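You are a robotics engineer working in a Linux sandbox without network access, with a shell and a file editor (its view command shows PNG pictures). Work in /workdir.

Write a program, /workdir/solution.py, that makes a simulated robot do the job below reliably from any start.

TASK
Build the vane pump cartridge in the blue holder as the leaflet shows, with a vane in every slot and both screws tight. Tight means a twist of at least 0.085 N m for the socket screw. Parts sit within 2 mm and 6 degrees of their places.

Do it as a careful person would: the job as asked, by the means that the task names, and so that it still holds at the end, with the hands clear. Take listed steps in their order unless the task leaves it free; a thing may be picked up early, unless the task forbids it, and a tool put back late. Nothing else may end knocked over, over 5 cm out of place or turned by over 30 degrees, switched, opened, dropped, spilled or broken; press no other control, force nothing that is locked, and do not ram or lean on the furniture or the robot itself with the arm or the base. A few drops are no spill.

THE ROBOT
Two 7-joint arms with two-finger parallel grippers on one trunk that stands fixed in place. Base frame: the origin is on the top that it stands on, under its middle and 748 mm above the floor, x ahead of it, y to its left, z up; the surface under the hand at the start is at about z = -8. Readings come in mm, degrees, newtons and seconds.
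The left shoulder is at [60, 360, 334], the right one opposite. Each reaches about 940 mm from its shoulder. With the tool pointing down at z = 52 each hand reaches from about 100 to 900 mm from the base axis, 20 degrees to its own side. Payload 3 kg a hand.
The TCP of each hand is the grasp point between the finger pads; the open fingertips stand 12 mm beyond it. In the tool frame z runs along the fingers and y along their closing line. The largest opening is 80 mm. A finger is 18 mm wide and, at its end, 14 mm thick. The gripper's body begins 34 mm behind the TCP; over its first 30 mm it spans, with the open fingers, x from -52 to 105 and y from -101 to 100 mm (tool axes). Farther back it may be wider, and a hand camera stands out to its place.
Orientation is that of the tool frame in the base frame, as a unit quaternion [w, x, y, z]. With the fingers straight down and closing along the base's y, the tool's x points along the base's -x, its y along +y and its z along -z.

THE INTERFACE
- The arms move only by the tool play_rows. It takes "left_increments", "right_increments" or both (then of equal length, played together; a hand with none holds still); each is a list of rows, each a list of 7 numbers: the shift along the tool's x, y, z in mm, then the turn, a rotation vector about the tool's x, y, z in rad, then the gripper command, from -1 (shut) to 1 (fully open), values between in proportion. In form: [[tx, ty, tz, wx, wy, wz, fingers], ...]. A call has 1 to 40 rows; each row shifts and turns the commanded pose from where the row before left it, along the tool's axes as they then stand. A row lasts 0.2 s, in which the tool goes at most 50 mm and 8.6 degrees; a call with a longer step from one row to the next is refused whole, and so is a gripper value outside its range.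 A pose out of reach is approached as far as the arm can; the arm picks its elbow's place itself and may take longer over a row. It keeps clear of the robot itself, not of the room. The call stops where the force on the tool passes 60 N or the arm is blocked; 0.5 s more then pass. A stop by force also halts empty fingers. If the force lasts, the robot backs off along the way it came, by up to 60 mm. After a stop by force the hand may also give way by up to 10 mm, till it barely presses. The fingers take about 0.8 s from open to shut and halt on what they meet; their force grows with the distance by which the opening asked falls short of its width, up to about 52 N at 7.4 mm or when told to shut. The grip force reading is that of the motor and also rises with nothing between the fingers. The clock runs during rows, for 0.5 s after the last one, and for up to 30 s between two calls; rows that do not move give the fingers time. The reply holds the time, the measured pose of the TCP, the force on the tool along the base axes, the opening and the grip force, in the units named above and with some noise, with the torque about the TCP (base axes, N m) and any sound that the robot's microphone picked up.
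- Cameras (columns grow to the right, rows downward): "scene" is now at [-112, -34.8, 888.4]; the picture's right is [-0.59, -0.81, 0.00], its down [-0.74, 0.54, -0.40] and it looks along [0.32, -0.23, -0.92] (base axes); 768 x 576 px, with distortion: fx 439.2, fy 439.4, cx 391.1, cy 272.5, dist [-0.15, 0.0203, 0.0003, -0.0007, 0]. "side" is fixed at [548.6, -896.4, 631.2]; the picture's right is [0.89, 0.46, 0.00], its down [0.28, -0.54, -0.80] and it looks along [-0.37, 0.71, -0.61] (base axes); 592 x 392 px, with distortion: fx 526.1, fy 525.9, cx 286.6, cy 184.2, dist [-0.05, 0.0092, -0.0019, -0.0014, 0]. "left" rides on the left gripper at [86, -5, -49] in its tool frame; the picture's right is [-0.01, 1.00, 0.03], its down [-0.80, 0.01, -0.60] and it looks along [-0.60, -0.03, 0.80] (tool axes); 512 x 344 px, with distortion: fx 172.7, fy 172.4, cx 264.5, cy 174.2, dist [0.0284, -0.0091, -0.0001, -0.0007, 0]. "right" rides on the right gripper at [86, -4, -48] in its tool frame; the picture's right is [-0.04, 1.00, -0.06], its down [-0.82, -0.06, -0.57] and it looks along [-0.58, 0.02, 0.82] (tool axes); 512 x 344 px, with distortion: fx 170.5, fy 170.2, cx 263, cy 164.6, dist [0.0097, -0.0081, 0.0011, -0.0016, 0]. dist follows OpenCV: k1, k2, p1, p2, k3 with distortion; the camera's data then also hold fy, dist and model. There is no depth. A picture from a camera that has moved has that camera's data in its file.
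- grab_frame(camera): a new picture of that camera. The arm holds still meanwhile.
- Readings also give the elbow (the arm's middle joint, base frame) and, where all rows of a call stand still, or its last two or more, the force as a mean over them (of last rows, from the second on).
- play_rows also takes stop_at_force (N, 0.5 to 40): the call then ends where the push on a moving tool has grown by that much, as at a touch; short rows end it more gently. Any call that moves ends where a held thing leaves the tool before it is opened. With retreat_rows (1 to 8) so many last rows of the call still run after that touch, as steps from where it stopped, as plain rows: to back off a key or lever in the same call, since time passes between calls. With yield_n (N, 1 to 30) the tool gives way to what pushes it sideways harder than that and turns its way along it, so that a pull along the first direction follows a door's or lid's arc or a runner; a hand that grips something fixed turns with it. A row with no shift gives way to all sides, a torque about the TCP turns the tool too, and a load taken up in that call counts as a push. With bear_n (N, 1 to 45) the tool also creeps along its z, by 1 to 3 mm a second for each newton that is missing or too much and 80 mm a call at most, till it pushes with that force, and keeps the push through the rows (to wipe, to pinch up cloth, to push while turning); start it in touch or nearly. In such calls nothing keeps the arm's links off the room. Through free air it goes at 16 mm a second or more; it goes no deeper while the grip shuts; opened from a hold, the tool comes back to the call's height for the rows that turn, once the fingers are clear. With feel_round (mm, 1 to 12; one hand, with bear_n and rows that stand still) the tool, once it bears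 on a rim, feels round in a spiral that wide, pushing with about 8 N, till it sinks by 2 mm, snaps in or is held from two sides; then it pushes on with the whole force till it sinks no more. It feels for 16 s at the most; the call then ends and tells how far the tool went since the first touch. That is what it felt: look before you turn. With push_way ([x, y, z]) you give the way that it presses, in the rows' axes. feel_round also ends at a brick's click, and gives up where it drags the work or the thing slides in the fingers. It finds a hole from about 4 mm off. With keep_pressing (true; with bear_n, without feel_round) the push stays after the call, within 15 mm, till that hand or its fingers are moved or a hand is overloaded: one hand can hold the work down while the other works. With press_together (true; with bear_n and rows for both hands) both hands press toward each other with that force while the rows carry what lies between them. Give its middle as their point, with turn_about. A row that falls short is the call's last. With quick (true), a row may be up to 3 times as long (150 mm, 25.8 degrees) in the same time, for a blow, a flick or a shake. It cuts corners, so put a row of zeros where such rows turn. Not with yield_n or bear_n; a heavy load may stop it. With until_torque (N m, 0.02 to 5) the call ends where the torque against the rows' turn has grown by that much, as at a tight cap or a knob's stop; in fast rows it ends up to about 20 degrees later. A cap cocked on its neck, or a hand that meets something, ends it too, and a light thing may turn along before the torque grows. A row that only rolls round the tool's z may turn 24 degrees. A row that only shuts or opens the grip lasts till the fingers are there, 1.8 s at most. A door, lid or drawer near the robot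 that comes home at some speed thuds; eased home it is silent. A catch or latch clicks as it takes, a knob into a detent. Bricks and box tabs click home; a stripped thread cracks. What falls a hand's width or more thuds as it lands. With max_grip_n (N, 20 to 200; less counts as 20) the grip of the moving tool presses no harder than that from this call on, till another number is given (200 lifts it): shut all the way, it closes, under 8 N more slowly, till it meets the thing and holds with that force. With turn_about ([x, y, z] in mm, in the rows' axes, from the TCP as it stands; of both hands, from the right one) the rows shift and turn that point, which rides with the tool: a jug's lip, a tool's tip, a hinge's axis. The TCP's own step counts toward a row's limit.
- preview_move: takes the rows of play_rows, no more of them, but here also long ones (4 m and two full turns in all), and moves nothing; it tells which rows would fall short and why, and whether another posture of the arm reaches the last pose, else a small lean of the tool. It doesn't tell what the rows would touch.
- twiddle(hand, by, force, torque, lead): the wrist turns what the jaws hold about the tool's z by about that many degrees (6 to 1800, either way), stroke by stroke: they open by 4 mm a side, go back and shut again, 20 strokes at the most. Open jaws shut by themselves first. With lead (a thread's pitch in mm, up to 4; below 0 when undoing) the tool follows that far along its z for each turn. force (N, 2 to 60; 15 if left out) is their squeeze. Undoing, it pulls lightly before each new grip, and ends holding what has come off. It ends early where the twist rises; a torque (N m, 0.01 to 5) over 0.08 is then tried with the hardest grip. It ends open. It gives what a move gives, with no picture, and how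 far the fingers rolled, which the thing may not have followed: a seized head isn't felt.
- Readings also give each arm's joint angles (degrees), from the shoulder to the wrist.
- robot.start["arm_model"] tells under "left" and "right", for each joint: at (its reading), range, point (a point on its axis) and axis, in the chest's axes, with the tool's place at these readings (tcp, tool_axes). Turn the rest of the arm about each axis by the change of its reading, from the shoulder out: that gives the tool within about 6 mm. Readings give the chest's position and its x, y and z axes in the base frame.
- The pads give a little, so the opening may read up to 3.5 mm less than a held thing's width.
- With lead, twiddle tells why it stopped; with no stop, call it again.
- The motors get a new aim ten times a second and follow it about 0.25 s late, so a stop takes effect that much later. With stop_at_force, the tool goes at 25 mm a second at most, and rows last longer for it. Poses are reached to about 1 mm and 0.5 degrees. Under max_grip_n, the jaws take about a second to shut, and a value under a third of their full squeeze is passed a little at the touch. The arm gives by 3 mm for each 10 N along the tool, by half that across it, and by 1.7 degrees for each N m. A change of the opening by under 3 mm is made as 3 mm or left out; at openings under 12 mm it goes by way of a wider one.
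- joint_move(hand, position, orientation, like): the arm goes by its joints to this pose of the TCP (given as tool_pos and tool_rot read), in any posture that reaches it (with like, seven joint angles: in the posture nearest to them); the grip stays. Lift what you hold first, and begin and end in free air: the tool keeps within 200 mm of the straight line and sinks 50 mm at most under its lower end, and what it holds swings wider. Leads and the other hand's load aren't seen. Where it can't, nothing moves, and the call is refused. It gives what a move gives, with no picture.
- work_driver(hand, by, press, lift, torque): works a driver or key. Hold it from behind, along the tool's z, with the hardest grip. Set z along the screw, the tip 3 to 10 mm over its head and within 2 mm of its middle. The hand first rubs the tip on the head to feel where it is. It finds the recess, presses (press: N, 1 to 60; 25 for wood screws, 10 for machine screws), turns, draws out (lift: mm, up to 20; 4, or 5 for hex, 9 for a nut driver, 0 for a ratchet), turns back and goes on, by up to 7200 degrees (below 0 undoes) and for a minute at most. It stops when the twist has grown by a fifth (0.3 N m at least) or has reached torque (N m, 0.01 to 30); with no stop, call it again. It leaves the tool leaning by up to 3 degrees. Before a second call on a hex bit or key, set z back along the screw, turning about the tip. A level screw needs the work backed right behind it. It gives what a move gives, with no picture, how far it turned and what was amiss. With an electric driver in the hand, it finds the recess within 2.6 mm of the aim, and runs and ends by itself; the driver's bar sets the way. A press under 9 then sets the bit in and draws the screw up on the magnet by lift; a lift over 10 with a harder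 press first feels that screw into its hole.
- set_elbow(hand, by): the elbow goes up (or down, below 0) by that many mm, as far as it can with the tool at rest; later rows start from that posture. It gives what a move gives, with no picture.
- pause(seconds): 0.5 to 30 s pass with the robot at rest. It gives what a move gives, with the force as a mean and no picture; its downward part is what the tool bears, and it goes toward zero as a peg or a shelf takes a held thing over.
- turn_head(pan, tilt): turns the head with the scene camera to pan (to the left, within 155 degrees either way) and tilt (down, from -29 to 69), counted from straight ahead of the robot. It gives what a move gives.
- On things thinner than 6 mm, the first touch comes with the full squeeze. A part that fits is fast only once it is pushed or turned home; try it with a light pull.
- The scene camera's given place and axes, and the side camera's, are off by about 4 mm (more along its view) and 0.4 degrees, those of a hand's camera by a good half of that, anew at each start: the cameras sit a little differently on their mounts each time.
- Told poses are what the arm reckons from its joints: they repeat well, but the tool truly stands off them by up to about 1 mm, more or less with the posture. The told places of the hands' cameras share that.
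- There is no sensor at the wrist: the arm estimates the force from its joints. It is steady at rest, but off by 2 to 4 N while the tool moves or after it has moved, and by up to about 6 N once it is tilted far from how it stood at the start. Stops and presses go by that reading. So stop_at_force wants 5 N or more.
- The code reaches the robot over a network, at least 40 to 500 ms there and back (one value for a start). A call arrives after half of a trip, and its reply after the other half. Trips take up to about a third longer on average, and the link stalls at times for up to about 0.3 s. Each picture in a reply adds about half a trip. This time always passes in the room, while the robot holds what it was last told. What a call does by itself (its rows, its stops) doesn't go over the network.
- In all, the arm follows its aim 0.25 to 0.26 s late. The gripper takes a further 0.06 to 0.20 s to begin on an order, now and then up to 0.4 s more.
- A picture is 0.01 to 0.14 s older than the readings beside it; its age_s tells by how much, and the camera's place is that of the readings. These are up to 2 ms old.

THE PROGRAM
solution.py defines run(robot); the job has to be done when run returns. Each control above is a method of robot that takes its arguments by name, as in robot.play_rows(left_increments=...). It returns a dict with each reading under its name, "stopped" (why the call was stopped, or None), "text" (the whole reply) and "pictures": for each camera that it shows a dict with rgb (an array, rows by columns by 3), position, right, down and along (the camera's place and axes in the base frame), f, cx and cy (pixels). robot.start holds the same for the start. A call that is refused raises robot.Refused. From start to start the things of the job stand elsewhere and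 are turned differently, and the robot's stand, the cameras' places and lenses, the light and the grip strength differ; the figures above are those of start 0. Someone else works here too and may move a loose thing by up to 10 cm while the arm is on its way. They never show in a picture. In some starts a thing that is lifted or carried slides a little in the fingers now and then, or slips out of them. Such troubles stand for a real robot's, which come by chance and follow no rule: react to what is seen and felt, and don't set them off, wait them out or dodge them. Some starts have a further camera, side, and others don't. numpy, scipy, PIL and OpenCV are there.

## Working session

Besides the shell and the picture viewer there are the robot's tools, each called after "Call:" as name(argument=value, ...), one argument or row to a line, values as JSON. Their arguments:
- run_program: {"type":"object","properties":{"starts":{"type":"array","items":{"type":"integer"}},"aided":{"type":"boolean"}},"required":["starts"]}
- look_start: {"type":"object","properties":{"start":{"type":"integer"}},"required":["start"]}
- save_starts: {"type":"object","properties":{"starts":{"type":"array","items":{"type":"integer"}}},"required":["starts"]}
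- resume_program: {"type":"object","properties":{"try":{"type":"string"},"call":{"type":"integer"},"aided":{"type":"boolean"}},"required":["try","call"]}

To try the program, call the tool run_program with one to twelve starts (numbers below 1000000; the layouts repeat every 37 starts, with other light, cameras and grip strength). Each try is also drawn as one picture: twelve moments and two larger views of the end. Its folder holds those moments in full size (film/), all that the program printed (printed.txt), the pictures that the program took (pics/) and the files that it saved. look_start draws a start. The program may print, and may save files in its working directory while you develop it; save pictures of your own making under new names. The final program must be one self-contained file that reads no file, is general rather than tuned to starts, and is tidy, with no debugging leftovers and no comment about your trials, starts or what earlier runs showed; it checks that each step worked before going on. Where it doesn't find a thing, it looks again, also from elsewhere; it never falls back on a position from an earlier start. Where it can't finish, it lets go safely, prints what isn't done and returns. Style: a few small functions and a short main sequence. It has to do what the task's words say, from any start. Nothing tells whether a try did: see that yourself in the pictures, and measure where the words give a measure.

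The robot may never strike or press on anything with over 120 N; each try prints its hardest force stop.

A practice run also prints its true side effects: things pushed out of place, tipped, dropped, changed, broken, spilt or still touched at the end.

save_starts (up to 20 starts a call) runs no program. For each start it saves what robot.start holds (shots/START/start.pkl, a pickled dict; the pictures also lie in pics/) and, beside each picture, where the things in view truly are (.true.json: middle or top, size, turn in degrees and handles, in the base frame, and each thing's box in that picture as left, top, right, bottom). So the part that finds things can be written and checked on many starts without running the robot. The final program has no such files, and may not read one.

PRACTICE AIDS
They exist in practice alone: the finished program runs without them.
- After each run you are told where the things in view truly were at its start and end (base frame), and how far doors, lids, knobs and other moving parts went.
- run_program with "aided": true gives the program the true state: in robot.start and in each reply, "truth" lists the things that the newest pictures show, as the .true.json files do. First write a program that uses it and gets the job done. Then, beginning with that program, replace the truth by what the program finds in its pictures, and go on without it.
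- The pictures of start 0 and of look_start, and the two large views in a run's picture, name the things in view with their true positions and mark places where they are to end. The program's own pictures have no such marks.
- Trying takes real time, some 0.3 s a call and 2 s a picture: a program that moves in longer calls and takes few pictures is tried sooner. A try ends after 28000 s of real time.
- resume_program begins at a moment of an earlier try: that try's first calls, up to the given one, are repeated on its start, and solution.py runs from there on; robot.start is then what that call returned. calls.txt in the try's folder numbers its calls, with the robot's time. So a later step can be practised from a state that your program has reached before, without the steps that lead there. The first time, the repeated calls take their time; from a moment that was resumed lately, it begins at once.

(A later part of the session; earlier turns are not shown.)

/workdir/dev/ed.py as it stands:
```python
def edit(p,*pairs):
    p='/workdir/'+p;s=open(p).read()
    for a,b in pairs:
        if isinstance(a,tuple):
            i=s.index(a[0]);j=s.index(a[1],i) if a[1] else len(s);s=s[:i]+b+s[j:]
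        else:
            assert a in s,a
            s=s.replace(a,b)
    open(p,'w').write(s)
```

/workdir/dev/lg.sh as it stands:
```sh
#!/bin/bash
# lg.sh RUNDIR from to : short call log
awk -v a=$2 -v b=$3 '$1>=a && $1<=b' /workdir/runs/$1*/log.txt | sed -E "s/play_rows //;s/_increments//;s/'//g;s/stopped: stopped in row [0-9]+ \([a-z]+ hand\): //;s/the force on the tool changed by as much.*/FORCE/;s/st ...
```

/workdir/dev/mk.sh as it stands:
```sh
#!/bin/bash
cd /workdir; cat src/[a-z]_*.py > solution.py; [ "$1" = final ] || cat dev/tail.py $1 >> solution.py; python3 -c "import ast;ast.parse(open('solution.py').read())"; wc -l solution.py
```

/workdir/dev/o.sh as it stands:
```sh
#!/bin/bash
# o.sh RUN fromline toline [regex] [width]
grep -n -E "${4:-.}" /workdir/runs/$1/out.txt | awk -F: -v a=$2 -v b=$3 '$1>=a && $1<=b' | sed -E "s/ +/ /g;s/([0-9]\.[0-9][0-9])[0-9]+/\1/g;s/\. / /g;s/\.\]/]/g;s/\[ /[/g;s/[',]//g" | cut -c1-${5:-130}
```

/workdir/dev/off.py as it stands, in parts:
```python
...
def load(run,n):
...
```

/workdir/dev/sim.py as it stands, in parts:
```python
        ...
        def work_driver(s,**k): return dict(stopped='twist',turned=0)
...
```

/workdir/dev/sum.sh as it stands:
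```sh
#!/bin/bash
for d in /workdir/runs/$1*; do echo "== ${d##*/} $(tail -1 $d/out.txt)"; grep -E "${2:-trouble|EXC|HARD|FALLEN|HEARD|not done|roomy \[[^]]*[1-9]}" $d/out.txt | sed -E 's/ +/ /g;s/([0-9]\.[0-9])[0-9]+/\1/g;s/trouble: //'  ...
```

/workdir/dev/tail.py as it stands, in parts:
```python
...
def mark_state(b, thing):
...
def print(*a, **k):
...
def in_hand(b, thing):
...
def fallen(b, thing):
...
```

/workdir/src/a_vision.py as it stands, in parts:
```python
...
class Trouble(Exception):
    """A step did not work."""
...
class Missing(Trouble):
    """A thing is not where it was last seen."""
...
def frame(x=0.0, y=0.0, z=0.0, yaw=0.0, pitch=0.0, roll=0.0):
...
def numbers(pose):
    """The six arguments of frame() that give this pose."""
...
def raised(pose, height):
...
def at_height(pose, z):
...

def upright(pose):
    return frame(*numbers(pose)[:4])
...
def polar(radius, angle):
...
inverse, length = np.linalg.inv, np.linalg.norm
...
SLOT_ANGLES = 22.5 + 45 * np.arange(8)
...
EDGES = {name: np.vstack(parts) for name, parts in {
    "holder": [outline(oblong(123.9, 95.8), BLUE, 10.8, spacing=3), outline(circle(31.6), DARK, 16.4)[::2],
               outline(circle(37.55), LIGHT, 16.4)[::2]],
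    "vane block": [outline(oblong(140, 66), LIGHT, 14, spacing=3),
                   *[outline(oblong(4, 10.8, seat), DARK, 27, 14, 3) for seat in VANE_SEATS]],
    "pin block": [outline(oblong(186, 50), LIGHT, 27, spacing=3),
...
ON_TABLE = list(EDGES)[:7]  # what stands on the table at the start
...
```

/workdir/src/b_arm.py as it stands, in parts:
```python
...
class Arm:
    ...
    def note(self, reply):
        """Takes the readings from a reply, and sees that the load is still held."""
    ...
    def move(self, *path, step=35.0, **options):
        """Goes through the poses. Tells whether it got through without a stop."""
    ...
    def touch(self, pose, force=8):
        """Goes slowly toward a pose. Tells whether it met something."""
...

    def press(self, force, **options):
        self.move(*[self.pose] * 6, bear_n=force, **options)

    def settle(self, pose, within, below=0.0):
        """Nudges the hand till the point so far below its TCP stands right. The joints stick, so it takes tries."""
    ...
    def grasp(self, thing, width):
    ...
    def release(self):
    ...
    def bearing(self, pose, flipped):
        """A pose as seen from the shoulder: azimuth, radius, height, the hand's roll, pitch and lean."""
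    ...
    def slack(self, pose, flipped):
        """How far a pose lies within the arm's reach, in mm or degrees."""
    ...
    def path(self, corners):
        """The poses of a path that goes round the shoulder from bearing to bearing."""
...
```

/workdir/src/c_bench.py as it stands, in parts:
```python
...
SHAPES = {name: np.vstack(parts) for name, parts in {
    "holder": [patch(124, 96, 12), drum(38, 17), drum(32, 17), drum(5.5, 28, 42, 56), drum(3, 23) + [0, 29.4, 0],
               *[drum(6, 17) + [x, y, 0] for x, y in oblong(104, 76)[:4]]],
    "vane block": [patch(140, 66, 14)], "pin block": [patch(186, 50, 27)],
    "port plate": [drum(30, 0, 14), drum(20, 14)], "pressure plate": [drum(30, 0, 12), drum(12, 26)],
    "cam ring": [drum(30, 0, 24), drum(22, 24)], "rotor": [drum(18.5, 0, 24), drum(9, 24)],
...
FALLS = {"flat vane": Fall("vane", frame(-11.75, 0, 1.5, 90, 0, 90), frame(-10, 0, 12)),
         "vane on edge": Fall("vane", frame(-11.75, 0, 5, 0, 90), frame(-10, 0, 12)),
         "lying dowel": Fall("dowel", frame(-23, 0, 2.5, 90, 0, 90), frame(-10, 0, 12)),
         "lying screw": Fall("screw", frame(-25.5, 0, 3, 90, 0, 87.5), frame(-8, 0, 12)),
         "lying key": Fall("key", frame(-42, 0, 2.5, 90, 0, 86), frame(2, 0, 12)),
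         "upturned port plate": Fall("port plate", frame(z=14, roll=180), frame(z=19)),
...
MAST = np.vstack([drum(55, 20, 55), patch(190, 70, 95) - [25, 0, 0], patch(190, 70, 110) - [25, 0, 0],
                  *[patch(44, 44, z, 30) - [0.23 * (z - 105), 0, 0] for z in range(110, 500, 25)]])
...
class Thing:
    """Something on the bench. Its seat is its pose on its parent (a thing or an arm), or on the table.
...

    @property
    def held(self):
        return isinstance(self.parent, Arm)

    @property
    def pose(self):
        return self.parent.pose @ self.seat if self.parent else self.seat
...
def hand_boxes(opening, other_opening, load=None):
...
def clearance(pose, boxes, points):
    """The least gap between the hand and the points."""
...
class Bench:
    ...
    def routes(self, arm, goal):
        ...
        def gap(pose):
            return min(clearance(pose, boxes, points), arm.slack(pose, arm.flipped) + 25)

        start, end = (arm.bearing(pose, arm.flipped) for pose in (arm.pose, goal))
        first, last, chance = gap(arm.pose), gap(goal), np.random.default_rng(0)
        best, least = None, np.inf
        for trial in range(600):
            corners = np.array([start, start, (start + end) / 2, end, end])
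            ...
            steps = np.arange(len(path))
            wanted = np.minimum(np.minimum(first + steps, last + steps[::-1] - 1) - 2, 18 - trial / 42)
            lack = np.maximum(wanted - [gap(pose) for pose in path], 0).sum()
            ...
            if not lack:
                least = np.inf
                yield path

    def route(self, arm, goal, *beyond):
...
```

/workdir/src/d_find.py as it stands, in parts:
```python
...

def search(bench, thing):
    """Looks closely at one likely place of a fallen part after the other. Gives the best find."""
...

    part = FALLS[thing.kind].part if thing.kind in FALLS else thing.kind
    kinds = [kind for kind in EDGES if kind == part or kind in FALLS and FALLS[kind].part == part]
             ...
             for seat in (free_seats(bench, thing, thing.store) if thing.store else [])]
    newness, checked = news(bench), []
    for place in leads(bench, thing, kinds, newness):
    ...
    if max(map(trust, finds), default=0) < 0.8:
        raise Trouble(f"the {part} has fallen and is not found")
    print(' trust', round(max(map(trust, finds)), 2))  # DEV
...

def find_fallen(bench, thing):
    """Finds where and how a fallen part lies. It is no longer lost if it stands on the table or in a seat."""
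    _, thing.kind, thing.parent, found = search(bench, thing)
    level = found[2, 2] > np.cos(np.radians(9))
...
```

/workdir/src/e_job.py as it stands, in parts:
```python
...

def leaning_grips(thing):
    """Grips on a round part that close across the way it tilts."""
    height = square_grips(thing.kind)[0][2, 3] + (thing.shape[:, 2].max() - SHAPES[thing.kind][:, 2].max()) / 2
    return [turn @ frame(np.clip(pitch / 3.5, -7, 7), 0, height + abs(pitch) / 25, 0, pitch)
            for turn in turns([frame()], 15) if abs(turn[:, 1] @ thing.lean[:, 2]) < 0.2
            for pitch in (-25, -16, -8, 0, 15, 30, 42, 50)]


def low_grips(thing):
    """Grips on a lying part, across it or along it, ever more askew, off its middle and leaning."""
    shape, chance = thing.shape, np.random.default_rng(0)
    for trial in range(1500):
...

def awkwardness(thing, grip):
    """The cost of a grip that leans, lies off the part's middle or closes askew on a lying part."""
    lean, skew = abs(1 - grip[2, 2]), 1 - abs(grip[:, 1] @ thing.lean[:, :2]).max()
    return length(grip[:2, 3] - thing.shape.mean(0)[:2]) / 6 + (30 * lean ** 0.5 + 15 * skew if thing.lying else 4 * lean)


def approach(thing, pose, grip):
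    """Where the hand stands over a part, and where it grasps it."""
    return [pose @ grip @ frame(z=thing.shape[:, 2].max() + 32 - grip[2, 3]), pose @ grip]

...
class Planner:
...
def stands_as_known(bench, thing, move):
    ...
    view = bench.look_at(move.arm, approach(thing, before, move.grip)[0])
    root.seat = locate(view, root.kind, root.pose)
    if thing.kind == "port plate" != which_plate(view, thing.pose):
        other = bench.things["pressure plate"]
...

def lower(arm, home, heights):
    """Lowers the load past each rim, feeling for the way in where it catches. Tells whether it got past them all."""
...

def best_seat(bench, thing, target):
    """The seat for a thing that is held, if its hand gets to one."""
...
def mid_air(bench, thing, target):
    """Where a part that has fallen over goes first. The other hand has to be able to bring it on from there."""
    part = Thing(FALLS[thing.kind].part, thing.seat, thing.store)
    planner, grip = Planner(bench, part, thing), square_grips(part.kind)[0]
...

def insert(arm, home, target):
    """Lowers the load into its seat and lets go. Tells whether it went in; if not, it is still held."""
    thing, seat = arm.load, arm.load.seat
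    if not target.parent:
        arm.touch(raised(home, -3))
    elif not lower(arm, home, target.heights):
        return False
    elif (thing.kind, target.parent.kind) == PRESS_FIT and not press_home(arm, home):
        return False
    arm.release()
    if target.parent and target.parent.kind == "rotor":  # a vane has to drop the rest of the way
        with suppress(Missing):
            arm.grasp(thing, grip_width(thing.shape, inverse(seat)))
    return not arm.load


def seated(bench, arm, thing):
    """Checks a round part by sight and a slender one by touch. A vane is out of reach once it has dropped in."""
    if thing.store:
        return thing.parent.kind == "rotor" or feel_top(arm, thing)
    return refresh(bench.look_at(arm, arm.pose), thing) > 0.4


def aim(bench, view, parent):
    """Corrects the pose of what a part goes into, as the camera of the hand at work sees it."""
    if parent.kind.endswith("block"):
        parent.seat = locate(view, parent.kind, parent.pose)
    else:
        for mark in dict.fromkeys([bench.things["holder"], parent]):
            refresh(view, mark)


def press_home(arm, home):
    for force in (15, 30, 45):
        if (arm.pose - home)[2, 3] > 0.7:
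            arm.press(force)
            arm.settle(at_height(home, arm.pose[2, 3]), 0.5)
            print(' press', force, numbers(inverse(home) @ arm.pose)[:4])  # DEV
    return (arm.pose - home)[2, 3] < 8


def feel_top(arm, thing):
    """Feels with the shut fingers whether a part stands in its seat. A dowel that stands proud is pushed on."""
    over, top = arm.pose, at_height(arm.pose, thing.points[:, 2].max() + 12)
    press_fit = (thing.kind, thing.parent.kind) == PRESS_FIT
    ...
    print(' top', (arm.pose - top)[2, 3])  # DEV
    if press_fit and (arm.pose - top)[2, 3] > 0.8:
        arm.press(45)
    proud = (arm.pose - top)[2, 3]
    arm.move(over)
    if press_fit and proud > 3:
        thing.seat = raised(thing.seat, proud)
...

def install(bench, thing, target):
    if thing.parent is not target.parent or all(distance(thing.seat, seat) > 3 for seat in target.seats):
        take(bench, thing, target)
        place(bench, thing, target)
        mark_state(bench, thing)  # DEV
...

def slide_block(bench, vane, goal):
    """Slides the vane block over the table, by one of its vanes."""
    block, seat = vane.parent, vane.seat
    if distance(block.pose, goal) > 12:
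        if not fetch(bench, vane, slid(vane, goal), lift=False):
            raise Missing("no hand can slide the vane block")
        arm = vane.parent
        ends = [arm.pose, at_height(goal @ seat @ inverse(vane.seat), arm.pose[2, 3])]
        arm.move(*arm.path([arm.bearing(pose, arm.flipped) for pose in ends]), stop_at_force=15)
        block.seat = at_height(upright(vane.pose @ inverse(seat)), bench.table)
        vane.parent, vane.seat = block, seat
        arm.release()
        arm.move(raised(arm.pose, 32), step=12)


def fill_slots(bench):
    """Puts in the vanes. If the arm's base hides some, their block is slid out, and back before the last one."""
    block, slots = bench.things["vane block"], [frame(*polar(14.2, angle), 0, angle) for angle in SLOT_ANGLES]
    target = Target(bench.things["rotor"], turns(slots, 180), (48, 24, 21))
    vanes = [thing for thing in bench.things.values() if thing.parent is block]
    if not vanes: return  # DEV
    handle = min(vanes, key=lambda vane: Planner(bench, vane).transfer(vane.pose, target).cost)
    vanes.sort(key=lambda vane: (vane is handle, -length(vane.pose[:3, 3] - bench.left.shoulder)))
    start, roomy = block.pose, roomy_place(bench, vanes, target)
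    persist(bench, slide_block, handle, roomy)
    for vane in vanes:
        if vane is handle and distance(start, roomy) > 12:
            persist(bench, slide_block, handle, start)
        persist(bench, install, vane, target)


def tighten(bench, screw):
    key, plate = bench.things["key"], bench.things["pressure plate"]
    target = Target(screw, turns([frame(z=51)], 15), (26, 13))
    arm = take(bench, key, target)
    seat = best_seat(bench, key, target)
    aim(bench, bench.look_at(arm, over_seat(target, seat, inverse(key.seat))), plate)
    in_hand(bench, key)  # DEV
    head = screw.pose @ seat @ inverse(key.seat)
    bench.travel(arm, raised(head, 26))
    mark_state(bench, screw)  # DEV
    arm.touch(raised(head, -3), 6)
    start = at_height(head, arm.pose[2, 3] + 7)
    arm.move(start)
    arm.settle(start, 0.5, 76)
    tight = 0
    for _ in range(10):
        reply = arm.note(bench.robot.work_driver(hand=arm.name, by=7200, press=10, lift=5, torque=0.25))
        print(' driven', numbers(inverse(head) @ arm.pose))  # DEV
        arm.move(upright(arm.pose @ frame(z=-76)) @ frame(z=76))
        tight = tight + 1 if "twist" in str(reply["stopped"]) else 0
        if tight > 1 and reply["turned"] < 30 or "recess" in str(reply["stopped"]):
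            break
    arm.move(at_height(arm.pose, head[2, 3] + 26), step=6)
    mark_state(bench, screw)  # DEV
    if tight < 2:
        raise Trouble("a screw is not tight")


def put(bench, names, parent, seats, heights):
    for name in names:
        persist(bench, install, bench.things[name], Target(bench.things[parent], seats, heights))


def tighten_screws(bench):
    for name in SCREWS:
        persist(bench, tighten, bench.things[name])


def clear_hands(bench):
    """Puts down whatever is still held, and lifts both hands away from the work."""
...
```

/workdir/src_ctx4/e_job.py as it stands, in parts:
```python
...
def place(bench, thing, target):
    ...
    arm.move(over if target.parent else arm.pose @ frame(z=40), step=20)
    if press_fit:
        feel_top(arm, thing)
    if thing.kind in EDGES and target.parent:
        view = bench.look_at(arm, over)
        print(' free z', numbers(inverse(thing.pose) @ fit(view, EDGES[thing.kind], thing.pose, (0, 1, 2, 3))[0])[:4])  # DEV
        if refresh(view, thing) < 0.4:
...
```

```bash
cd /workdir
cat > dev/e1.py <<'EOF'
from ed import edit
edit('src/e_job.py',
(('def press_home(arm, home):','def feel_top'),'''def press_home(arm, home):
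    """Presses ever harder. The arm gives sideways under the load, so each time it is led back over the hole."""
    start = arm.pose
    for force in (12, 19, 26, 33, 40, 45, 45, 45):
        if rise(arm.pose, home) > 0.7:
            back = (start - arm.pose)[:2, 3] + 0.15 * np.array(arm.force[:2])
            arm.move(*[frame(*back) @ arm.pose] * 6, bear_n=force)
            print(' press', force, numbers(inverse(home) @ arm.pose)[:4], arm.force)  # DEV
    return rise(arm.pose, home) < 8


'''),
('''    if press_fit and (arm.pose - top)[2, 3] > 0.8:
        arm.press(45)
    proud = (arm.pose - top)[2, 3]
    arm.move(over)
''','''    if press_fit:
        press_home(arm, raised(top, 0.5))
    proud = rise(arm.pose, top)
    arm.move(raised(over, 20))
'''),
('''    root.seat = locate(view, root.kind, root.pose)
''','''    aim(bench, view, root)
'''),
(('def aim(bench, view, parent):','def press_home'),'''def aim(bench, view, thing):
    """Corrects a thing's pose, as the camera of the hand at work sees it."""
    if thing.parent or thing.kind == "holder":
        for mark in dict.fromkeys([bench.things["holder"], thing]):
            refresh(view, mark)
    else:
        thing.seat = locate(view, thing.kind, thing.pose)


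'''),
(('def insert(arm, home, target):','def seated'),'''def insert(arm, home, target):
    """Lowers the load into its seat and lets go. Tells whether it went in; if not, it is still held."""
    if not target.parent:
        arm.touch(raised(home, -3))
    elif target.parent.kind == "rotor":
        return drop_in(arm, home, target.heights)
    elif not lower(arm, home, target.heights):
        return False
    elif (arm.load.kind, target.parent.kind) == PRESS_FIT and not press_home(arm, home):
        return False
    arm.release()
    return True


def drop_in(arm, home, heights):
    """Starts a vane in its slot, shifting it about under a light push where it catches, and lets it drop."""
    vane, (_, rim, started), way = arm.load, heights, np.linspace(0, 1, 36) ** 0.5
    shifts = iter(np.diff(polar(2.5 * way, 1080 * way), axis=0))
    hover(arm, raised(home, rim + 2))
    arm.touch(raised(home, started - 2))
    for _ in way[1:]:
        if rise(arm.pose, home) < started:
            print(' down', _, numbers(inverse(home) @ arm.pose)[:4])  # DEV
            arm.release()
            with suppress(Missing):
                arm.grasp(vane, 3)
            break
        push = arm.force[2]
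        arm.move(frame(*next(shifts) if push > 4 else (0, 0), max(0.25 * (push - 9), -2)) @ arm.pose)
    return not arm.load


'''),
(('def lower(arm, home, heights):','def best_seat'),'''def hover(arm, pose):
    """Brings the load's foot right over its hole, down to a pose or to where it touches."""
    if rise(arm.pose, pose) > 3:
        arm.touch(pose)
    arm.settle(raised(pose, max(0, rise(arm.pose, pose))), 0.3, -arm.load.seat[2, 3])


def lower(arm, home, heights):
    """Lowers the load past each rim, feeling for the way in where it catches. Tells whether it got past them all."""
    for rim, floor in zip(heights[1:-1], [*np.add(heights[2:-1], 4), heights[-1]]):
        hover(arm, raised(home, rim + 2))
        goal = raised(home, floor - 2)
        for force, radius in ((8, 3), (14, 5)):
            if arm.touch(goal, force) and rise(arm.pose, home) > rim - 1.5:
                arm.move(*[arm.pose] * 6, bear_n=10, feel_round=radius)
            print(' down', rim, numbers(inverse(home) @ arm.pose)[:4])  # DEV
            if rise(arm.pose, home) < floor + 1.5:
                break
            goal = at_height(arm.pose, goal[2, 3])
        if rise(arm.pose, home) > max(rim - 3, floor + 1.5):
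            return False
    return rise(arm.pose, home) < heights[-1] + 8


'''),
(('def tighten(bench, screw):','def put(bench'),'''def tighten(bench, screw):
    """Drives a screw home with the key. A key that has tilted in the fingers is put aside and taken anew."""
    key, target = bench.things["key"], Target(screw, turns([frame(z=51)], 15), (26, 13))
    arm = take(bench, key, target)
    seat = best_seat(bench, key, target)
    aim(bench, bench.look_at(arm, over_seat(target, seat, inverse(key.seat))), screw.parent)
    in_hand(bench, key)  # DEV
    head = screw.pose @ seat @ inverse(upright(key.seat))
    bench.travel(arm, raised(head, 26))
    mark_state(bench, screw)  # DEV
    arm.touch(raised(head, -3), 6)
    start = at_height(head, arm.pose[2, 3] + 7)
    arm.move(start)
    arm.settle(start, 0.5, -key.seat[2, 3])
    tight = drive(arm, key)
    arm.move(at_height(arm.pose, head[2, 3] + 26), step=6)
    mark_state(bench, screw)  # DEV
    if not tight:
        raise Trouble("a screw is not tight yet")


def drive(arm, key):
    """Works the key. Tells whether the screw has come to a stop and then held the torque once more."""
    stopped, tip = False, frame(z=-HANDLING["key"].height)
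    for _ in range(12):
        reply = arm.note(arm.robot.work_driver(hand=arm.name, by=7200, press=10, lift=5, torque=0.25))
        print(' driven', numbers(arm.pose))  # DEV
        key.seat = inverse(arm.pose) @ upright(arm.pose) @ tip  # the call leaves the key upright, not the hand
        key.square = key.seat[2, 2] > np.cos(np.radians(4))
        arm.move(upright(arm.pose @ tip) @ inverse(tip))
        if stopped and "twist" in str(reply["stopped"]) and reply["turned"] < 30:
            return True
        stopped = "twist" in str(reply["stopped"])
        if not stopped and (reply["stopped"] or not key.square):
            break
    return False


'''))
edit('src/a_vision.py',('def upright(pose):','''def rise(pose, other):
    return pose[2, 3] - other[2, 3]


def upright(pose):'''))
edit('src/b_arm.py',(('    def press(self','    def settle'),''))
import re
s=open('/workdir/src/e_job.py').read()
s=re.sub(r'\(arm\.pose - (\w+)\)\[2, 3\]',r'rise(arm.pose, \1)',s)
open('/workdir/src/e_job.py','w').write(s)
EOF
cd dev && python3 e1.py; cd ..; ls runs/045_start41/s*.pkl runs/045_start65/s*.pkl | xargs -n1 basename | tr '\n' ' '; dev/o.sh 045_start41 30 60 'plan|survey' 120 | head -8; dev/o.sh 045_start65 1 200 'plan|troub|roomy|calib' 90 | head -50
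```

```text
s0033.pkl s0064.pkl s0090.pkl s0115.pkl s0120.pkl s0141.pkl s0165.pkl s0034.pkl s0067.pkl s0097.pkl s0129.pkl s0160.pkl s0173.pkl s0186.pkl s0199.pkl s0252.pkl s0275.pkl s0289.pkl s0296.pkl s0317.pkl s0341.pkl 41:plan rotor inf False
42:plan rotor inf False
44:survey {vane : (0.84 164 -212 88) pin b: (0.66 348 -190 -119) press: (0.63 350 -38 -70) cam r: (0.65 182 116 4) rotor
45:plan rotor inf False
46:plan rotor inf False
48:survey {vane : (0.84 164 -212 88) pin b: (0.66 348 -190 -119) press: (0.63 350 -38 -70) cam r: (0.65 182 116 4) rotor
49:survey {vane : (0.84 164 -212 88) pin b: (0.66 348 -190 -119) press: (0.63 350 -38 -70) cam r: (0.65 182 116 4) rotor
50:survey {vane : (0.84 164 -212 88) pin b: (0.68 348 -194 -119) press: (0.63 350 -38 -70) cam r: (0.65 182 116 4) rotor
2:#9#13#17calib left False [261.6 -159.7 -1.1 -97.1] [2.3 -1 1.3 0.3 -0 -0.2] 0.68
3:#26#30#34calib right False [260.3 -158.9 -2 -96.8] [-2.4 1 -0.5 0.2 0.7 -0.3] 0.72
4:plan port plate 10.6 (left False [0.0 0.0 75.0 0.0])
14:plan dowel 2.7 (left False [0.0 0.0 -105.0 0.0])
24:plan dowel 4.4 (left False [0.0 0.0 135.0 0.0])
35:plan rotor 7.7 (left False [0.0 0.0 -165.0 0.0])
37:plan rotor 6.8 (left False [0.0 0.0 -165.0 0.0])
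40:trouble: the left hand finds no way to [268 -205 92]
41:trouble: the left hand finds no way to [263 -171 92]
42:trouble: the left hand finds no way to [255 -114 92]
43:trouble: the left hand finds no way to [260 -148 92]
48:plan rotor 2.3 (left False [0.0 0.0 -135.0 0.0])
56:plan cam ring 2.6 (left False [0.0 0.0 -135.0 0.0])
65:roomy [17 10 0 25] 12
66:plan vane 7.3 (left False [0.0 0.0 180.0 0.0])
69:plan vane 9.2 (left False [0.0 0.0 180.0 0.0])
71:plan vane inf False
72:plan vane inf False
73:trouble: no hand can take the vane
75:plan vane inf False
76:plan vane inf False
77:trouble: no hand can take the vane
85:plan vane inf False
86:plan vane inf False
87:trouble: no hand can take the vane
95:plan vane inf False
96:plan vane inf False
97:trouble: no hand can take the vane
```

```bash
cd /workdir && sed -i 's/stopped, tip = False, frame(z=-HANDLING\["key"\].height)/stopped, tip = False, frame(0, 0, -HANDLING["key"].height, numbers(key.seat)[3])/' src/e_job.py
cat > dev/t1.py <<'EOF'
exec(open('/workdir/dev/off.py').read())
def why(b,arm,fl,poses,th,w):
    bx=hand_boxes(w,w+ROOM);ob={k:t.points for k,t in b.things.items() if t is not th}|dict(mast=MAST,lb=b.bases[0],rb=b.bases[1],leaf=b.leaflet)
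    g={k:min(clearance(p,bx,v) for p in poses) for k,v in ob.items()}
    return round(min(arm.slack(p,fl) for p in poses)),{k[:6]:round(v) for k,v in g.items() if v<4}
if __name__=='__main__':
  b=load('045_start41',165);T=b.things;r=T['rotor']
  print({k[:7]:numbers(T[k].pose)[[0,1,3]].round().tolist() for k in ON_TABLE})
  res=[]
  for g in any_grips(r):
    for arm,fl,_ in b.postures():
        s,gp=why(b,arm,fl,approach(r,r.pose,g),r,37)
        res.append((min([s+12,*gp.values()]),arm.name,fl,numbers(r.pose@g)[3:5].round().tolist(),s,gp))
  for x in sorted(res,key=lambda x:-x[0])[:6]: print(x)
  b=load('045_start65',341);T=b.things
  print({k[:7]:numbers(T[k].pose)[[0,1,3]].round().tolist() for k in ON_TABLE},numbers(b.leaflet_foot)[:4])
  for i in range(1,9):
    v=T[f'vane {i}'];print(i,v.pose[:2,3].round(),*[(arm.name[0],int(fl),*why(b,arm,fl,approach(v,v.pose,g),v,3)) for g in square_grips('vane') for arm,fl,_ in b.postures() if arm.slack(v.pose@g,fl)>-25 and not fl])
EOF
python3 dev/t1.py | tr -d "',"; dev/lg.sh 045_start65 146 150 j 330 | cut -d' ' -f1,3-;  dev/o.sh 045_start65 66 74 . 130
```

```text
{holder: [221.0 1.0 -83.0] vane bl: [164.0 -212.0 89.0] pin blo: [348.0 -194.0 -119.0] port pl: [221.0 2.0 -83.0] pressur: [352.0 -42.0 -70.0] cam rin: [182.0 118.0 4.0] rotor: [96.0 24.0 -45.0]}
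(-2 right False [75.0 50.0] 68 {holder: 4 dowel : -2 mast: 1 lb: -2})
(-3 left False [15.0 50.0] 9 {holder: -3 dowel : -1})
(-3 right False [15.0 50.0] 30 {holder: -3 dowel : -1})
(-3 right False [75.0 42.0] 68 {dowel : -3 mast: -2})
(-3 left False [-165.0 -25.0] 76 {holder: -3 port p: 2})
(-3 right False [-165.0 -25.0] 66 {holder: -3 port p: 2})
{holder: [262.0 -160.0 -97.0] vane bl: [166.0 -222.0 -56.0] pin blo: [308.0 -368.0 -58.0] port pl: [262.0 -160.0 -97.0] pressur: [376.0 -94.0 79.0] cam rin: [263.0 -160.0 83.0] rotor: [262.0 -160.0 83.0]} [ 483.2 -206.7   -5.   -97.8]
1 [ 121. -187.] (l 0 66 {})
2 [ 141. -217.] (l 0 68 {rb: 3})
3 [ 161. -247.] (l 0 69 {rb: -2})
4 [ 181. -277.] (l 0 71 {rb: -4})
5 [ 151. -167.] (l 0 70 {})
6 [ 171. -197.] (l 0 71 {})
7 [ 191. -227.] (l 0 73 {})
8 [ 211. -257.] (l 0 74 {})
146 {left: 8, saf: 10} [132.1, 86.1, 17.9] [-0.8, -1.1, 0.4] 49.0 [68.6, 16.6, 15.7, 170.2, 34.5, -7.9, -97.1] {} 
147 {left: 3} [132.2, 86.0, 17.9] [-0.9, -1.2, 0.9] 35.8 [68.6, 16.6, 15.6, 170.2, 34.5, -7.8, -97.1] {} 
148 {left: 4} [131.3, 86.2, 57.8] [0.9, -0.9, -0.4] 35.8 [106.2, 3.7, -22.2, 173.8, 28.1, 3.2, -90.9] {} 
149 preview_move {left: 14} {left hand would fall short: row 1, 2 (row 1: joint 4 at its end (1 is at the shoulder); short by 25.0 mm and 0.0 degrees; another posture of the arm reaches the last pose)} left hand would fall short: row 1, 2 (row 1: joint 4 at its end (1 is at the shoulder); short by 25.0 mm and 0.0 degrees; a
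150 preview_move {left: 16} {left hand would fall short: row 1, 2, 3 (row 1: joint 4 at its end (1 is at the shoulder); short by 23.0 mm and 0.0 degrees; another posture of the arm reaches the last pose)} left hand would fall short: row 1, 2, 3 (row 1: joint 4 at its end (1 is at the shoulder); short by 23.0 mm and 0.0 degr
66:plan vane 7.3 (left False [0.0 0.0 180.0 0.0])
67:#278 locate vane block 0.65 0.64 moved [2 2.3 0 0.6]
68: held 1.9 [0.4 -0.1 0.1 0.2]
69:plan vane 9.2 (left False [0.0 0.0 180.0 0.0])
70:#289 locate vane block 0.66 0.77 moved [-2.4 -5 0 -5.5]
71:plan vane inf False
72:plan vane inf False
73:trouble: no hand can take the vane
74:survey {vane : (0.74 166 -222 -55) pin b: (0.75 310 -372 -57) press: (0.58 376 -90 79)}
```

```bash
cd /workdir && cat > dev/e1.py <<'EOF'
from ed import edit
edit('src/e_job.py',
(('def leaning_grips(thing):','def low_grips'),'''def leaning_grips(thing):
    """Grips on a round part, deep or just by its rim, that close across the way it tilts."""
    shape = SHAPES[thing.kind]
    heights = np.array([square_grips(thing.kind)[0][2, 3], shape[shape[:, 0] > 15, 2].max() + 4])
    heights += (thing.shape[:, 2].max() - shape[:, 2].max()) / 2
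    return [turn @ frame(np.clip(pitch / 3.5, -7, 7), 0, height + abs(pitch) / 25, 0, pitch)
            for turn in turns([frame()], 10) if abs(turn[:, 1] @ thing.lean[:, 2]) < 0.2
            for pitch in range(-30, 51, 5) for height in heights]


'''),
(('def awkwardness','def approach'),'''def awkwardness(thing, grip):
    """The cost of a grip that lies off the part's middle, is shallow, leans, or closes askew on a lying part."""
    lean, skew = abs(1 - grip[2, 2]), 1 - abs(grip[:, 1] @ thing.lean[:, :2]).max()
    usual = HANDLING[thing.kind].height if thing.kind in HANDLING else FALLS[thing.kind].grip[2, 3]
    off = length(grip[:2, 3] - thing.shape.mean(0)[:2]) + max(0, grip[2, 3] - usual)
    return off / 6 + (30 * lean ** 0.5 + 15 * skew if thing.lying else 4 * lean)


'''),
(('def slide_block(bench','def tighten('),'''def slide_block(bench, vane, goal):
    """Slides the vane block over the table, by one of its vanes."""
    block, seat = vane.parent, vane.seat
    if not fetch(bench, vane, slid(vane, goal), lift=False):
        raise Missing("no hand can slide the vane block")
    arm = vane.parent
    ends = [arm.pose, at_height(goal @ seat @ inverse(vane.seat), arm.pose[2, 3])]
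    arm.move(*arm.path([arm.bearing(pose, arm.flipped) for pose in ends]), stop_at_force=15)
    block.seat = at_height(upright(vane.pose @ inverse(seat)), bench.table)
    vane.parent, vane.seat = block, seat
    arm.release()
    arm.move(raised(arm.pose, 32), step=12)


def fill_slot(bench, vanes, target, start):
    """Puts in the first of these vanes. If need be, their block is slid out first, and back before the last one."""
    vane, handle, block = vanes[0], vanes[-1], bench.things["vane block"]
    if handle.lost_at:
        find_fallen(bench, handle)
    if vane.parent is block is handle.parent:
        if vane is handle:
            goal, play = start, 25
        else:
            cramped = Planner(bench, vane).transfer(vane.pose, target).cost > 12
            goal, play = roomy_place(bench, vanes, target) if cramped else block.pose, 5
        if length(numbers(inverse(block.pose) @ goal) * [1, 1, 0, 1.5, 0, 0]) > play:
            slide_block(bench, handle, goal)
    install(bench, vane, target)


def fill_slots(bench):
    block, slots = bench.things["vane block"], [frame(*polar(14.2, angle), 0, angle) for angle in SLOT_ANGLES]
    target, start = Target(bench.things["rotor"], turns(slots, 180), (48, 24, 21)), block.pose
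    vanes = [thing for thing in bench.things.values() if thing.store and thing.store.parent is block]
    vanes = [v for v in vanes if v.parent is not target.parent]; start = bench.first_poses["vane block"][1]  # DEV
    if not vanes: return  # DEV
    handle = min(vanes, key=lambda vane: Planner(bench, vane).transfer(vane.pose, target).cost)
    vanes.sort(key=lambda vane: (vane is handle, -length(vane.pose[:3, 3] - bench.left.shoulder)))
    vanes.sort(key=lambda vane: vane.parent is block)  # DEV
    for done in range(len(vanes)):
        persist(bench, fill_slot, vanes[done:], target, start)


'''),
('''def install(bench, thing, target):
''','''def install(bench, thing, target):
    if thing.lost_at:
        find_fallen(bench, thing, target)
'''))
edit('src/d_find.py',
('def search(bench, thing):','''def likely_seats(bench, thing, target):
    """The seats into which a slender part may have fallen. It hardly shows there, so they are rated by nearness."""
    def finds(target, reach, proud):
        return [Find(1.2 - length(seat_pose(target, seat)[:2, 3] - thing.lost_at) / reach, thing.part, target.parent,
                     raised(seat, proud)) for seat in free_seats(bench, thing, target)]

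    if not thing.store:
        return []
    return finds(thing.store, 80, 0) + (finds(target, 30, 0 if thing.part == "vane" else 9) if target else [])


def search(bench, thing, finds):'''),
(('    part = FALLS[thing.kind].part if','    newness, checked'),'''    kinds = [kind for kind in EDGES if kind == thing.part or kind in FALLS and FALLS[kind].part == thing.part]
'''),
('f"the {part} has fallen','f"the {thing.part} has fallen'),
('def find_fallen(bench, thing):','def find_fallen(bench, thing, target=None):'),
('found = search(bench, thing)','found = search(bench, thing, likely_seats(bench, thing, target))'))
edit('src/c_bench.py',
('''    @property
    def held(self):''','''    @property
    def part(self):
        return FALLS[self.kind].part if self.kind in FALLS else self.kind

    @property
    def held(self):'''),
('arm.slack(pose, arm.flipped) + 25)','arm.slack(pose, arm.flipped) + 25 - 6 * refused)'),
('''        first, last, chance = gap(arm.pose), gap(goal), np.random.default_rng(0)
        best, least = None, np.inf
''','''        best, least, refused, chance = None, np.inf, 0, np.random.default_rng(0)
'''),
('np.minimum(first + steps, last + steps[::-1] - 1) - 2,','np.minimum(gap(arm.pose) + steps, gap(goal) + steps[::-1] - 1) - 2,'),
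('''                least = np.inf
                yield path''','''                yield path
                least, refused = np.inf, refused + 1'''))
EOF
cd dev && python3 e1.py; cd ..; cat > dev/t2.py <<'EOF'
exec(open('/workdir/dev/off.py').read())
b=load('045_start41',165);T=b.things;r=T['rotor'];t=time.time()
tg=Target(T['holder'],turns([frame(z=26)], 90),(48,30,0))
m=Planner(b,r).transfer(r.pose,stopovers(b,r,tg),any_grips(r));print(m.cost,m.arm.name,numbers(m.grip),time.time()-t)
b=load('045_start65',160);a=b.left;t=time.time()
tg=Target(b.things['holder'],turns([frame(z=26)], 90),(48,30,0));r=a.load
goal=over_seat(tg,best_seat(b,r,tg),inverse(r.seat))
for p in islice(b.routes(a,goal),12): print(round(min(a.slack(q,False) for q in p)),len(p),round(time.time()-t),end=' | ')
EOF
python3 dev/t2.py; cat dev/sim.py | head -60
```

```text
10.500003229612306 right [ -4.5   5.4  29.8 130.   45.    0. ] 2.4859299659729004
4 14 0 | 3 16 0 | 12 23 0 | 12 27 0 | 19 16 0 | 19 21 0 | 14 19 0 | 25 19 0 | 14 26 0 | 21 17 0 | 24 18 0 | 18 14 0 | # offline dry run of build() with perfect arms and vision
from off import *
import off,traceback,io,contextlib
G=vars(off)
import os
if 'FLIP' in os.environ: Bench.postures=(lambda f:lambda s:f(s)[:2])(Bench.postures)
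def dry(n,verbose=False):
    b=layout(n);st={'routes':0}
    class R:
        Refused=RuntimeError
        def set_elbow(s,**k): return None
        def work_driver(s,**k): return dict(stopped='twist',turned=0)
    b.robot=R()
    def move(s,*path,**k):
        s.pose=path[-1].copy();s.width=s.hold if s.load else s.opening;return True
    def grasp(s,thing,width):
        if thing.held and thing.parent is s: raise Missing()
        thing.lost_at=None
        s.width=width;s.opening=0;seat=inverse(s.pose)@thing.pose;s.load,s.hold,thing.parent,thing.seat=thing,width,s,seat
    def tp(s,pose,like): s.pose=pose;print('FLIP')
    Arm.move=move;Arm.grasp=grasp;Arm.reaches=lambda s,p:True;Arm.take_posture=tp;Arm.look=lambda s:None
    note=Arm.note;Arm.note=lambda s,r:r
    G.update(locate=lambda v,n,g:g,refresh=lambda v,t:1,which_plate=lambda v,p:'port plate',in_hand=lambda *a:0,mark_state=lambda *a:0,fit=lambda v,e,p,f:(p,1),survey=lambda *a:0,feel_top=lambda *a:1,press_home=lambda *a:1,find_fallen=lambda b,t:setattr(t,'lost_at',None))
    for a in (b.left,b.right): a.park();a.joints=[0]*7
    o=io.StringIO();t=time.time()
    with contextlib.redirect_stdout(o):
        try: [f(b,*a) for _,f,*a in STEPS[1:]]
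        except Trouble as e: print('FAIL',e)
        except Exception: print('FAIL',traceback.format_exc()[-130:].replace('\n',' '))
    Arm.note=note
    L=o.getvalue().splitlines()
    if verbose: print('\n'.join(l for l in L if l[0]!=' '))
    seq=''.join(('!'+l.split()[1][:2] if l.endswith('inf False') else 'L' if 'left' in l else 'F' if 'True' in l else 'R') if l.startswith('plan') else '~' if l=='FLIP' else '' for l in L)
    print(n,f'{time.time()-t:.0f}s',seq,'max',max((float(l.split('(')[0].split()[-1]),l.split()[1]) for l in L if l.startswith('plan') and 'inf' not in l),*dict.fromkeys(l for l in L if l.startswith(('FAIL','trouble')) or l.startswith('roomy') and any(c in l.split(']')[0] for c in '123456789')),flush=True)
if __name__=='__main__':
    for n in map(int,sys.argv[1:]): dry(n,len(sys.argv)==2)
```

```bash
cd /workdir && cat > dev/e1.py <<'EOF'
from ed import edit
edit('src/e_job.py',
('''    if handle.lost_at:
        find_fallen(bench, handle)
''',''),
(('    arm = vane.parent\n    ends','    arm.release()\n    arm.move(raised(arm.pose, 32)'),'''    arm, hitch = vane.parent, vane.seat @ inverse(seat)
    ends = [arm.pose, at_height(goal @ inverse(hitch), arm.pose[2, 3])]
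    with suppress(Slipped):
        arm.move(*arm.path([arm.bearing(pose, arm.flipped) for pose in ends]), stop_at_force=15)
    block.seat = at_height(upright(arm.pose @ hitch), bench.table)
    vane.parent, vane.seat, vane.lost_at = block, seat, None
'''),
('Thing(FALLS[thing.kind].part, thing.seat','Thing(thing.part, thing.seat'))
edit('dev/sim.py',("find_fallen=lambda b,t:","find_fallen=lambda b,t,g=0:"),("    o=io.StringIO()","    b.first_poses={k:(t.kind,t.pose) for k,t in b.things.items()};b.left.robot=b.right.robot=b.robot\n    o=io.StringIO()"))
EOF
cd dev && python3 e1.py; cd ..; cat dev/simall.sh; timeout 550 dev/simall.sh 'FAIL|trouble|roomy|!' | cut -c1-170
```

```text
#!/bin/bash
cd /workdir/dev
OMP_NUM_THREADS=1 timeout 560 python3 sim.py $(seq 0 18) | cut -c1-170 > /tmp/sim_a.txt &
OMP_NUM_THREADS=1 timeout 560 python3 sim.py $(seq 19 36) | cut -c1-170 > /tmp/sim_b.txt; wait; cat /tmp/sim_a.txt /tmp/sim_b.txt | grep -E "${1:-.}" | head -${2:-12}
0 83s LLL!roLLLRF~FFFFFFL~!scRLL!keRLR max (15.9, 'vane')
1 11s LLRLLLLLLLLLLLLLRRR max (9.7, 'vane') roomy [-66.  46.   0.  -0.] 12
2 7s RRRRRLLLLLLLLLLLRRR max (8.8, 'port') roomy [29. 28.  0.  0.] 8
4 19s RRR!roRRRLLLLLLLLLLLRLL max (9.3, 'rotor') roomy [ 70. -39.   0.  -0.] 13
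7 6s LLLLLRRRRRRLLRRLLLR max (11.4, 'port') roomy [ 17. -38.   0. -25.] 9
9 4s LLL!roLLLRRRRRRRRLLLR max (10.8, 'vane')
10 6s RRRRRLLLLLLLLLLLRLL max (10.3, 'pressure') roomy [ 17. -25.   0.  25.] 8
12 6s LLLL!caRRRRRRRRLRLRLR max (8.7, 'cam')
14 4s LLLLLLLLLLLLLLLRLLL max (10.5, 'vane') roomy [ -8. -41.   0. -25.] 9
15 19s LLLLLRRLLRRLLRRLRLR max (9.3, 'vane') roomy [-46. -50.   0. -50.] 11
16 8s LLLRRLLLLLLLLLLLRRR max (10.0, 'vane') roomy [31.  5.  0. 50.] 9
17 8s LLLRRLLLLLLLLLLLRLL max (10.0, 'vane') roomy [-10. -59.   0.   0.] 9
```

```bash
cd /workdir && cat /tmp/sim_a.txt /tmp/sim_b.txt | wc -l; cat /tmp/sim_a.txt /tmp/sim_b.txt | grep -E 'FAIL|trouble|max \((1[3-9]|[2-9][0-9])' | cut -c1-170; dev/mk.sh
```

```text
37
0 83s LLL!roLLLRF~FFFFFFL~!scRLL!keRLR max (15.9, 'vane')
22 17s LLL!roRLLLLLLLLLLLLLF~!scR~L!keRLR max (26.8, 'screw') roomy [120.   2.   0.   0.] 17
28 11s LLLLLLLLLLLLLLLLRLR max (17.2, 'screw') roomy [ 73. -33.   0.  -0.] 12
33 39s LLL!roLLF~FFL~LLLLLLLLLLL max (23.7, 'cam') roomy [ -1. -33.   0. -25.] 11
34 2s LLLLLRRRRRRLLLRRR max (15.1, 'port')
1753 solution.py
```

Call:
run_program(
  starts=[67,54],
  aided=true,
)

```text
start 67: the program ran to its end; ended at 638 s after 288 calls; force stops 0; side effects: none; picture: runs/046_start67/film.png
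truly, at the start (base frame, mm): notched port plate middle [327.0, 122.0, -1.0], turned -28.0 degrees; slotted rotor middle [203.0, 20.0, 4.0], turned -103.0 degrees; cam ring middle [391.0, -77.0, 4.0], turned 111.0 degrees; hubbed pressure plate middle [80.0, 201.0, 5.0], turned -147.0 degrees; vane middle [113.0, -129.0, 9.0], turned 153.0 degrees; vane middle [97.0, -162.0, 9.0], turned 153.0 degrees; vane middle [80.0, -194.0, 9.0], turned 153.0 degrees; vane middle [64.0, -226.0, 9.0], turned 153.0 degrees; vane middle [145.0, -146.0, 9.0], turned 153.0 degrees; vane middle [129.0, -178.0, 9.0], turned 153.0 degrees; vane middle [112.0, -210.0, 9.0], turned 153.0 degrees; vane middle [96.0, -242.0, 9.0], turned 153.0 degrees; dowel pin middle [339.0, -226.0, 20.0], turned -26.0 degrees; dowel pin middle [328.0, -258.0, 20.0], turned 173.0 degrees; socket screw middle [316.0, -290.0, 22.0], turned 44.0 degrees; socket screw middle [305.0, -322.0, 22.0], turned 1.0 degrees
truly, at the end (base frame, mm): notched port plate middle [272.0, 9.0, 22.0], turned 80.0 degrees; slotted rotor middle [203.0, 20.0, 4.0], turned -103.0 degrees; cam ring middle [391.0, -77.0, 4.0], turned 111.0 degrees; hubbed pressure plate middle [80.0, 201.0, 5.0], turned -147.0 degrees; vane middle [113.0, -129.0, 9.0], turned 153.0 degrees; vane middle [97.0, -162.0, 9.0], turned 153.0 degrees; vane middle [80.0, -194.0, 9.0], turned 153.0 degrees; vane middle [64.0, -226.0, 9.0], turned 153.0 degrees; vane middle [145.0, -146.0, 9.0], turned 153.0 degrees; vane middle [129.0, -178.0, 9.0], turned 153.0 degrees; vane middle [112.0, -210.0, 9.0], turned 153.0 degrees; vane middle [96.0, -242.0, 9.0], turned 153.0 degrees; dowel pin middle [339.0, -226.0, 20.0], turned -26.0 degrees;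 dowel pin middle [328.0, -258.0, 20.0], turned 173.0 degrees; socket screw middle [316.0, -290.0, 22.0], turned 44.0 degrees; socket screw middle [305.0, -322.0, 22.0], turned 1.0 degrees

start 54: the program ran to its end; ended at 1776 s after 817 calls; force stops 0; side effects: none; picture: runs/046_start54/film.png
truly, at the start (base frame, mm): notched port plate middle [165.0, 55.0, 4.0], turned 61.0 degrees; slotted rotor middle [6.0, 150.0, 8.0], turned -105.0 degrees; cam ring middle [126.0, 182.0, 9.0], turned -170.0 degrees; hubbed pressure plate middle [286.0, 29.0, 10.0], turned 70.0 degrees; vane middle [84.0, -212.0, 13.0], turned -110.0 degrees; vane middle [118.0, -224.0, 13.0], turned -110.0 degrees; vane middle [152.0, -236.0, 13.0], turned -110.0 degrees; vane middle [96.0, -178.0, 13.0], turned 73.0 degrees; vane middle [164.0, -202.0, 13.0], turned -110.0 degrees; vane middle [198.0, -214.0, 13.0], turned -110.0 degrees; dowel pin middle [362.0, -56.0, 25.0], turned 174.0 degrees; dowel pin middle [373.0, -88.0, 25.0], turned -67.0 degrees; socket screw middle [384.0, -120.0, 27.0], turned -58.0 degrees; socket screw middle [395.0, -152.0, 27.0], turned -133.0 degrees; leaflet middle [505.0, 137.0, 137.0], turned -43.0 degrees; t-handle hex key middle [411.0, -196.0, 44.0], turned 19.0 degrees
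truly, at the end (base frame, mm): notched port plate middle [212.0, -54.0, 16.0], turned -50.0 degrees; slotted rotor middle [212.0, -54.0, 34.0], turned -50.0 degrees; cam ring middle [212.0, -54.0, 35.0], turned 130.0 degrees; hubbed pressure plate middle [212.0, -54.0, 60.0], turned 129.0 degrees; vane middle [227.0, -49.0, 34.0], turned -164.0 degrees; vane middle [216.0, -67.0, 34.0], turned -74.0 degrees; vane middle [208.0, -40.0, 34.0], turned -73.0 degrees; vane middle [200.0, -47.0, 34.0], turned -28.0 degrees; vane middle [205.0, -67.0, 34.0], turned -119.0 degrees; socket screw middle [228.0, -73.0, 39.0], turned -67.0 degrees; socket screw middle [196.0, -35.0, 39.0], turned -170.0 degrees
```

```bash
cd /workdir && dev/sum.sh 046 'trouble|EXC|HARD|FALLEN|HEARD|not done' 100 12; dev/o.sh 046_start67 1 16 . 120; dev/o.sh 046_start54 1 400 ' press| top' 80 | head -14
```

```text
== 046_start54 calls 817 cpu 67
FALLEN rotor 260 [195. 102. 0. -0.] sq err [ 0. 0. -0.] 0
the pressure plate is not where it was
4x a screw is not tight yet
== 046_start67 calls 288 cpu 126
the port plate slipped out of the fingers
FALLEN port plate 177 [ 80. 200. 0. 34.] sq err [ 192. -191. 23.] 90
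4x the port plate is not where it was
stopped, as the port plate is not where it was; not done: port plate, dowels, rotor, cam ring, vanes
1:survey {holde: (0.51 232 -74 -87) vane : (0.8 106 -178 63) pin b: (0.54 314 -284 -109) port : (0.64 328 124 -30) press
2:#9#13#17calib left False [229.4 -79.6 -7.5 -88.6] [1.1 -1.7 -2.6 0.1 -0.1 0 ] 0.67
3:#26#30#34calib right False [228.2 -78.3 -8.3 -88.5] [0.1 -0.8 1.2 -0 0.1 0.1] 0.68
4:plan port plate 4.5 (right False [0.0 0.0 150.0 0.0])
5:#38 locate port plate 0.74 0.72 moved [0.6 2.9 0 2.1]
6: bore 0.76 0.09
7: held 59.2 [0.3 -0.1 0.3 -0.3]
8:trouble: the port plate slipped out of the fingers
9: leads (287 29 0.5) (85 -274 0.16)
10:#55#58#61#64 spot
11: spot
12:#67#70#73#76 spot (0.21 port plate 199 -5 13 -150 2 1) (0.2 upturned port plate 205 -4 13 -90 1 -6)
13:#79#82#85#88 spot
14:#91#94#97#100 spot
15:#108#112#116#120 spot (0.81 port plate 80 201 -2 33 0 0) (0.74 upturned port plate 80 201 -2 -104 0 1) (0.37 port pla
16:#123#126#129#132 spot (0.93 port plate 80 200 -2 34 0 0) (0.74 upturned port plate 80 200 -2 -103 0 0) (0.28 upturned
24: press 12 [-0.4 0.5 11.8 0 ] [0.1 3.1 12.8]
25: press 19 [-0.7 0.2 8.7 0 ] [-0.8 2.3 17.1]
26: press 26 [-1 0.4 8.4 0 ] [0.8 3.3 26.0]
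27: press 33 [-1.2 -0.1 3.2 0.2] [-0.3 3.8 29.4]
28: press 40 [-0.8 -0.1 -2.7 0.2] [2.2 2.2 35.8]
29: top 0.85
38: press 12 [-0.3 0.3 12.2 -0.1] [-2.5 3.1 12.3]
39: press 19 [-0.4 0 8.8 -0.2] [-0.3 2.4 17.2]
40: press 26 [-0.1 0.6 7.8 -0.2] [-1.2 5.6 25.9]
41: press 33 [-1.1 0.2 3 -0 ] [-2.6 6.9 31.3]
42: press 40 [-0.5 0.2 -1.5 -0.1] [-0.7 3.1 39.6]
43: top 0.65
154:plan pressure plate 3.4 (left False [0.0 0.0 150.0 0.0])
155:#527 locate pressure plate 0.09 0.23 moved [18.5 23.3 0 21 ]
```

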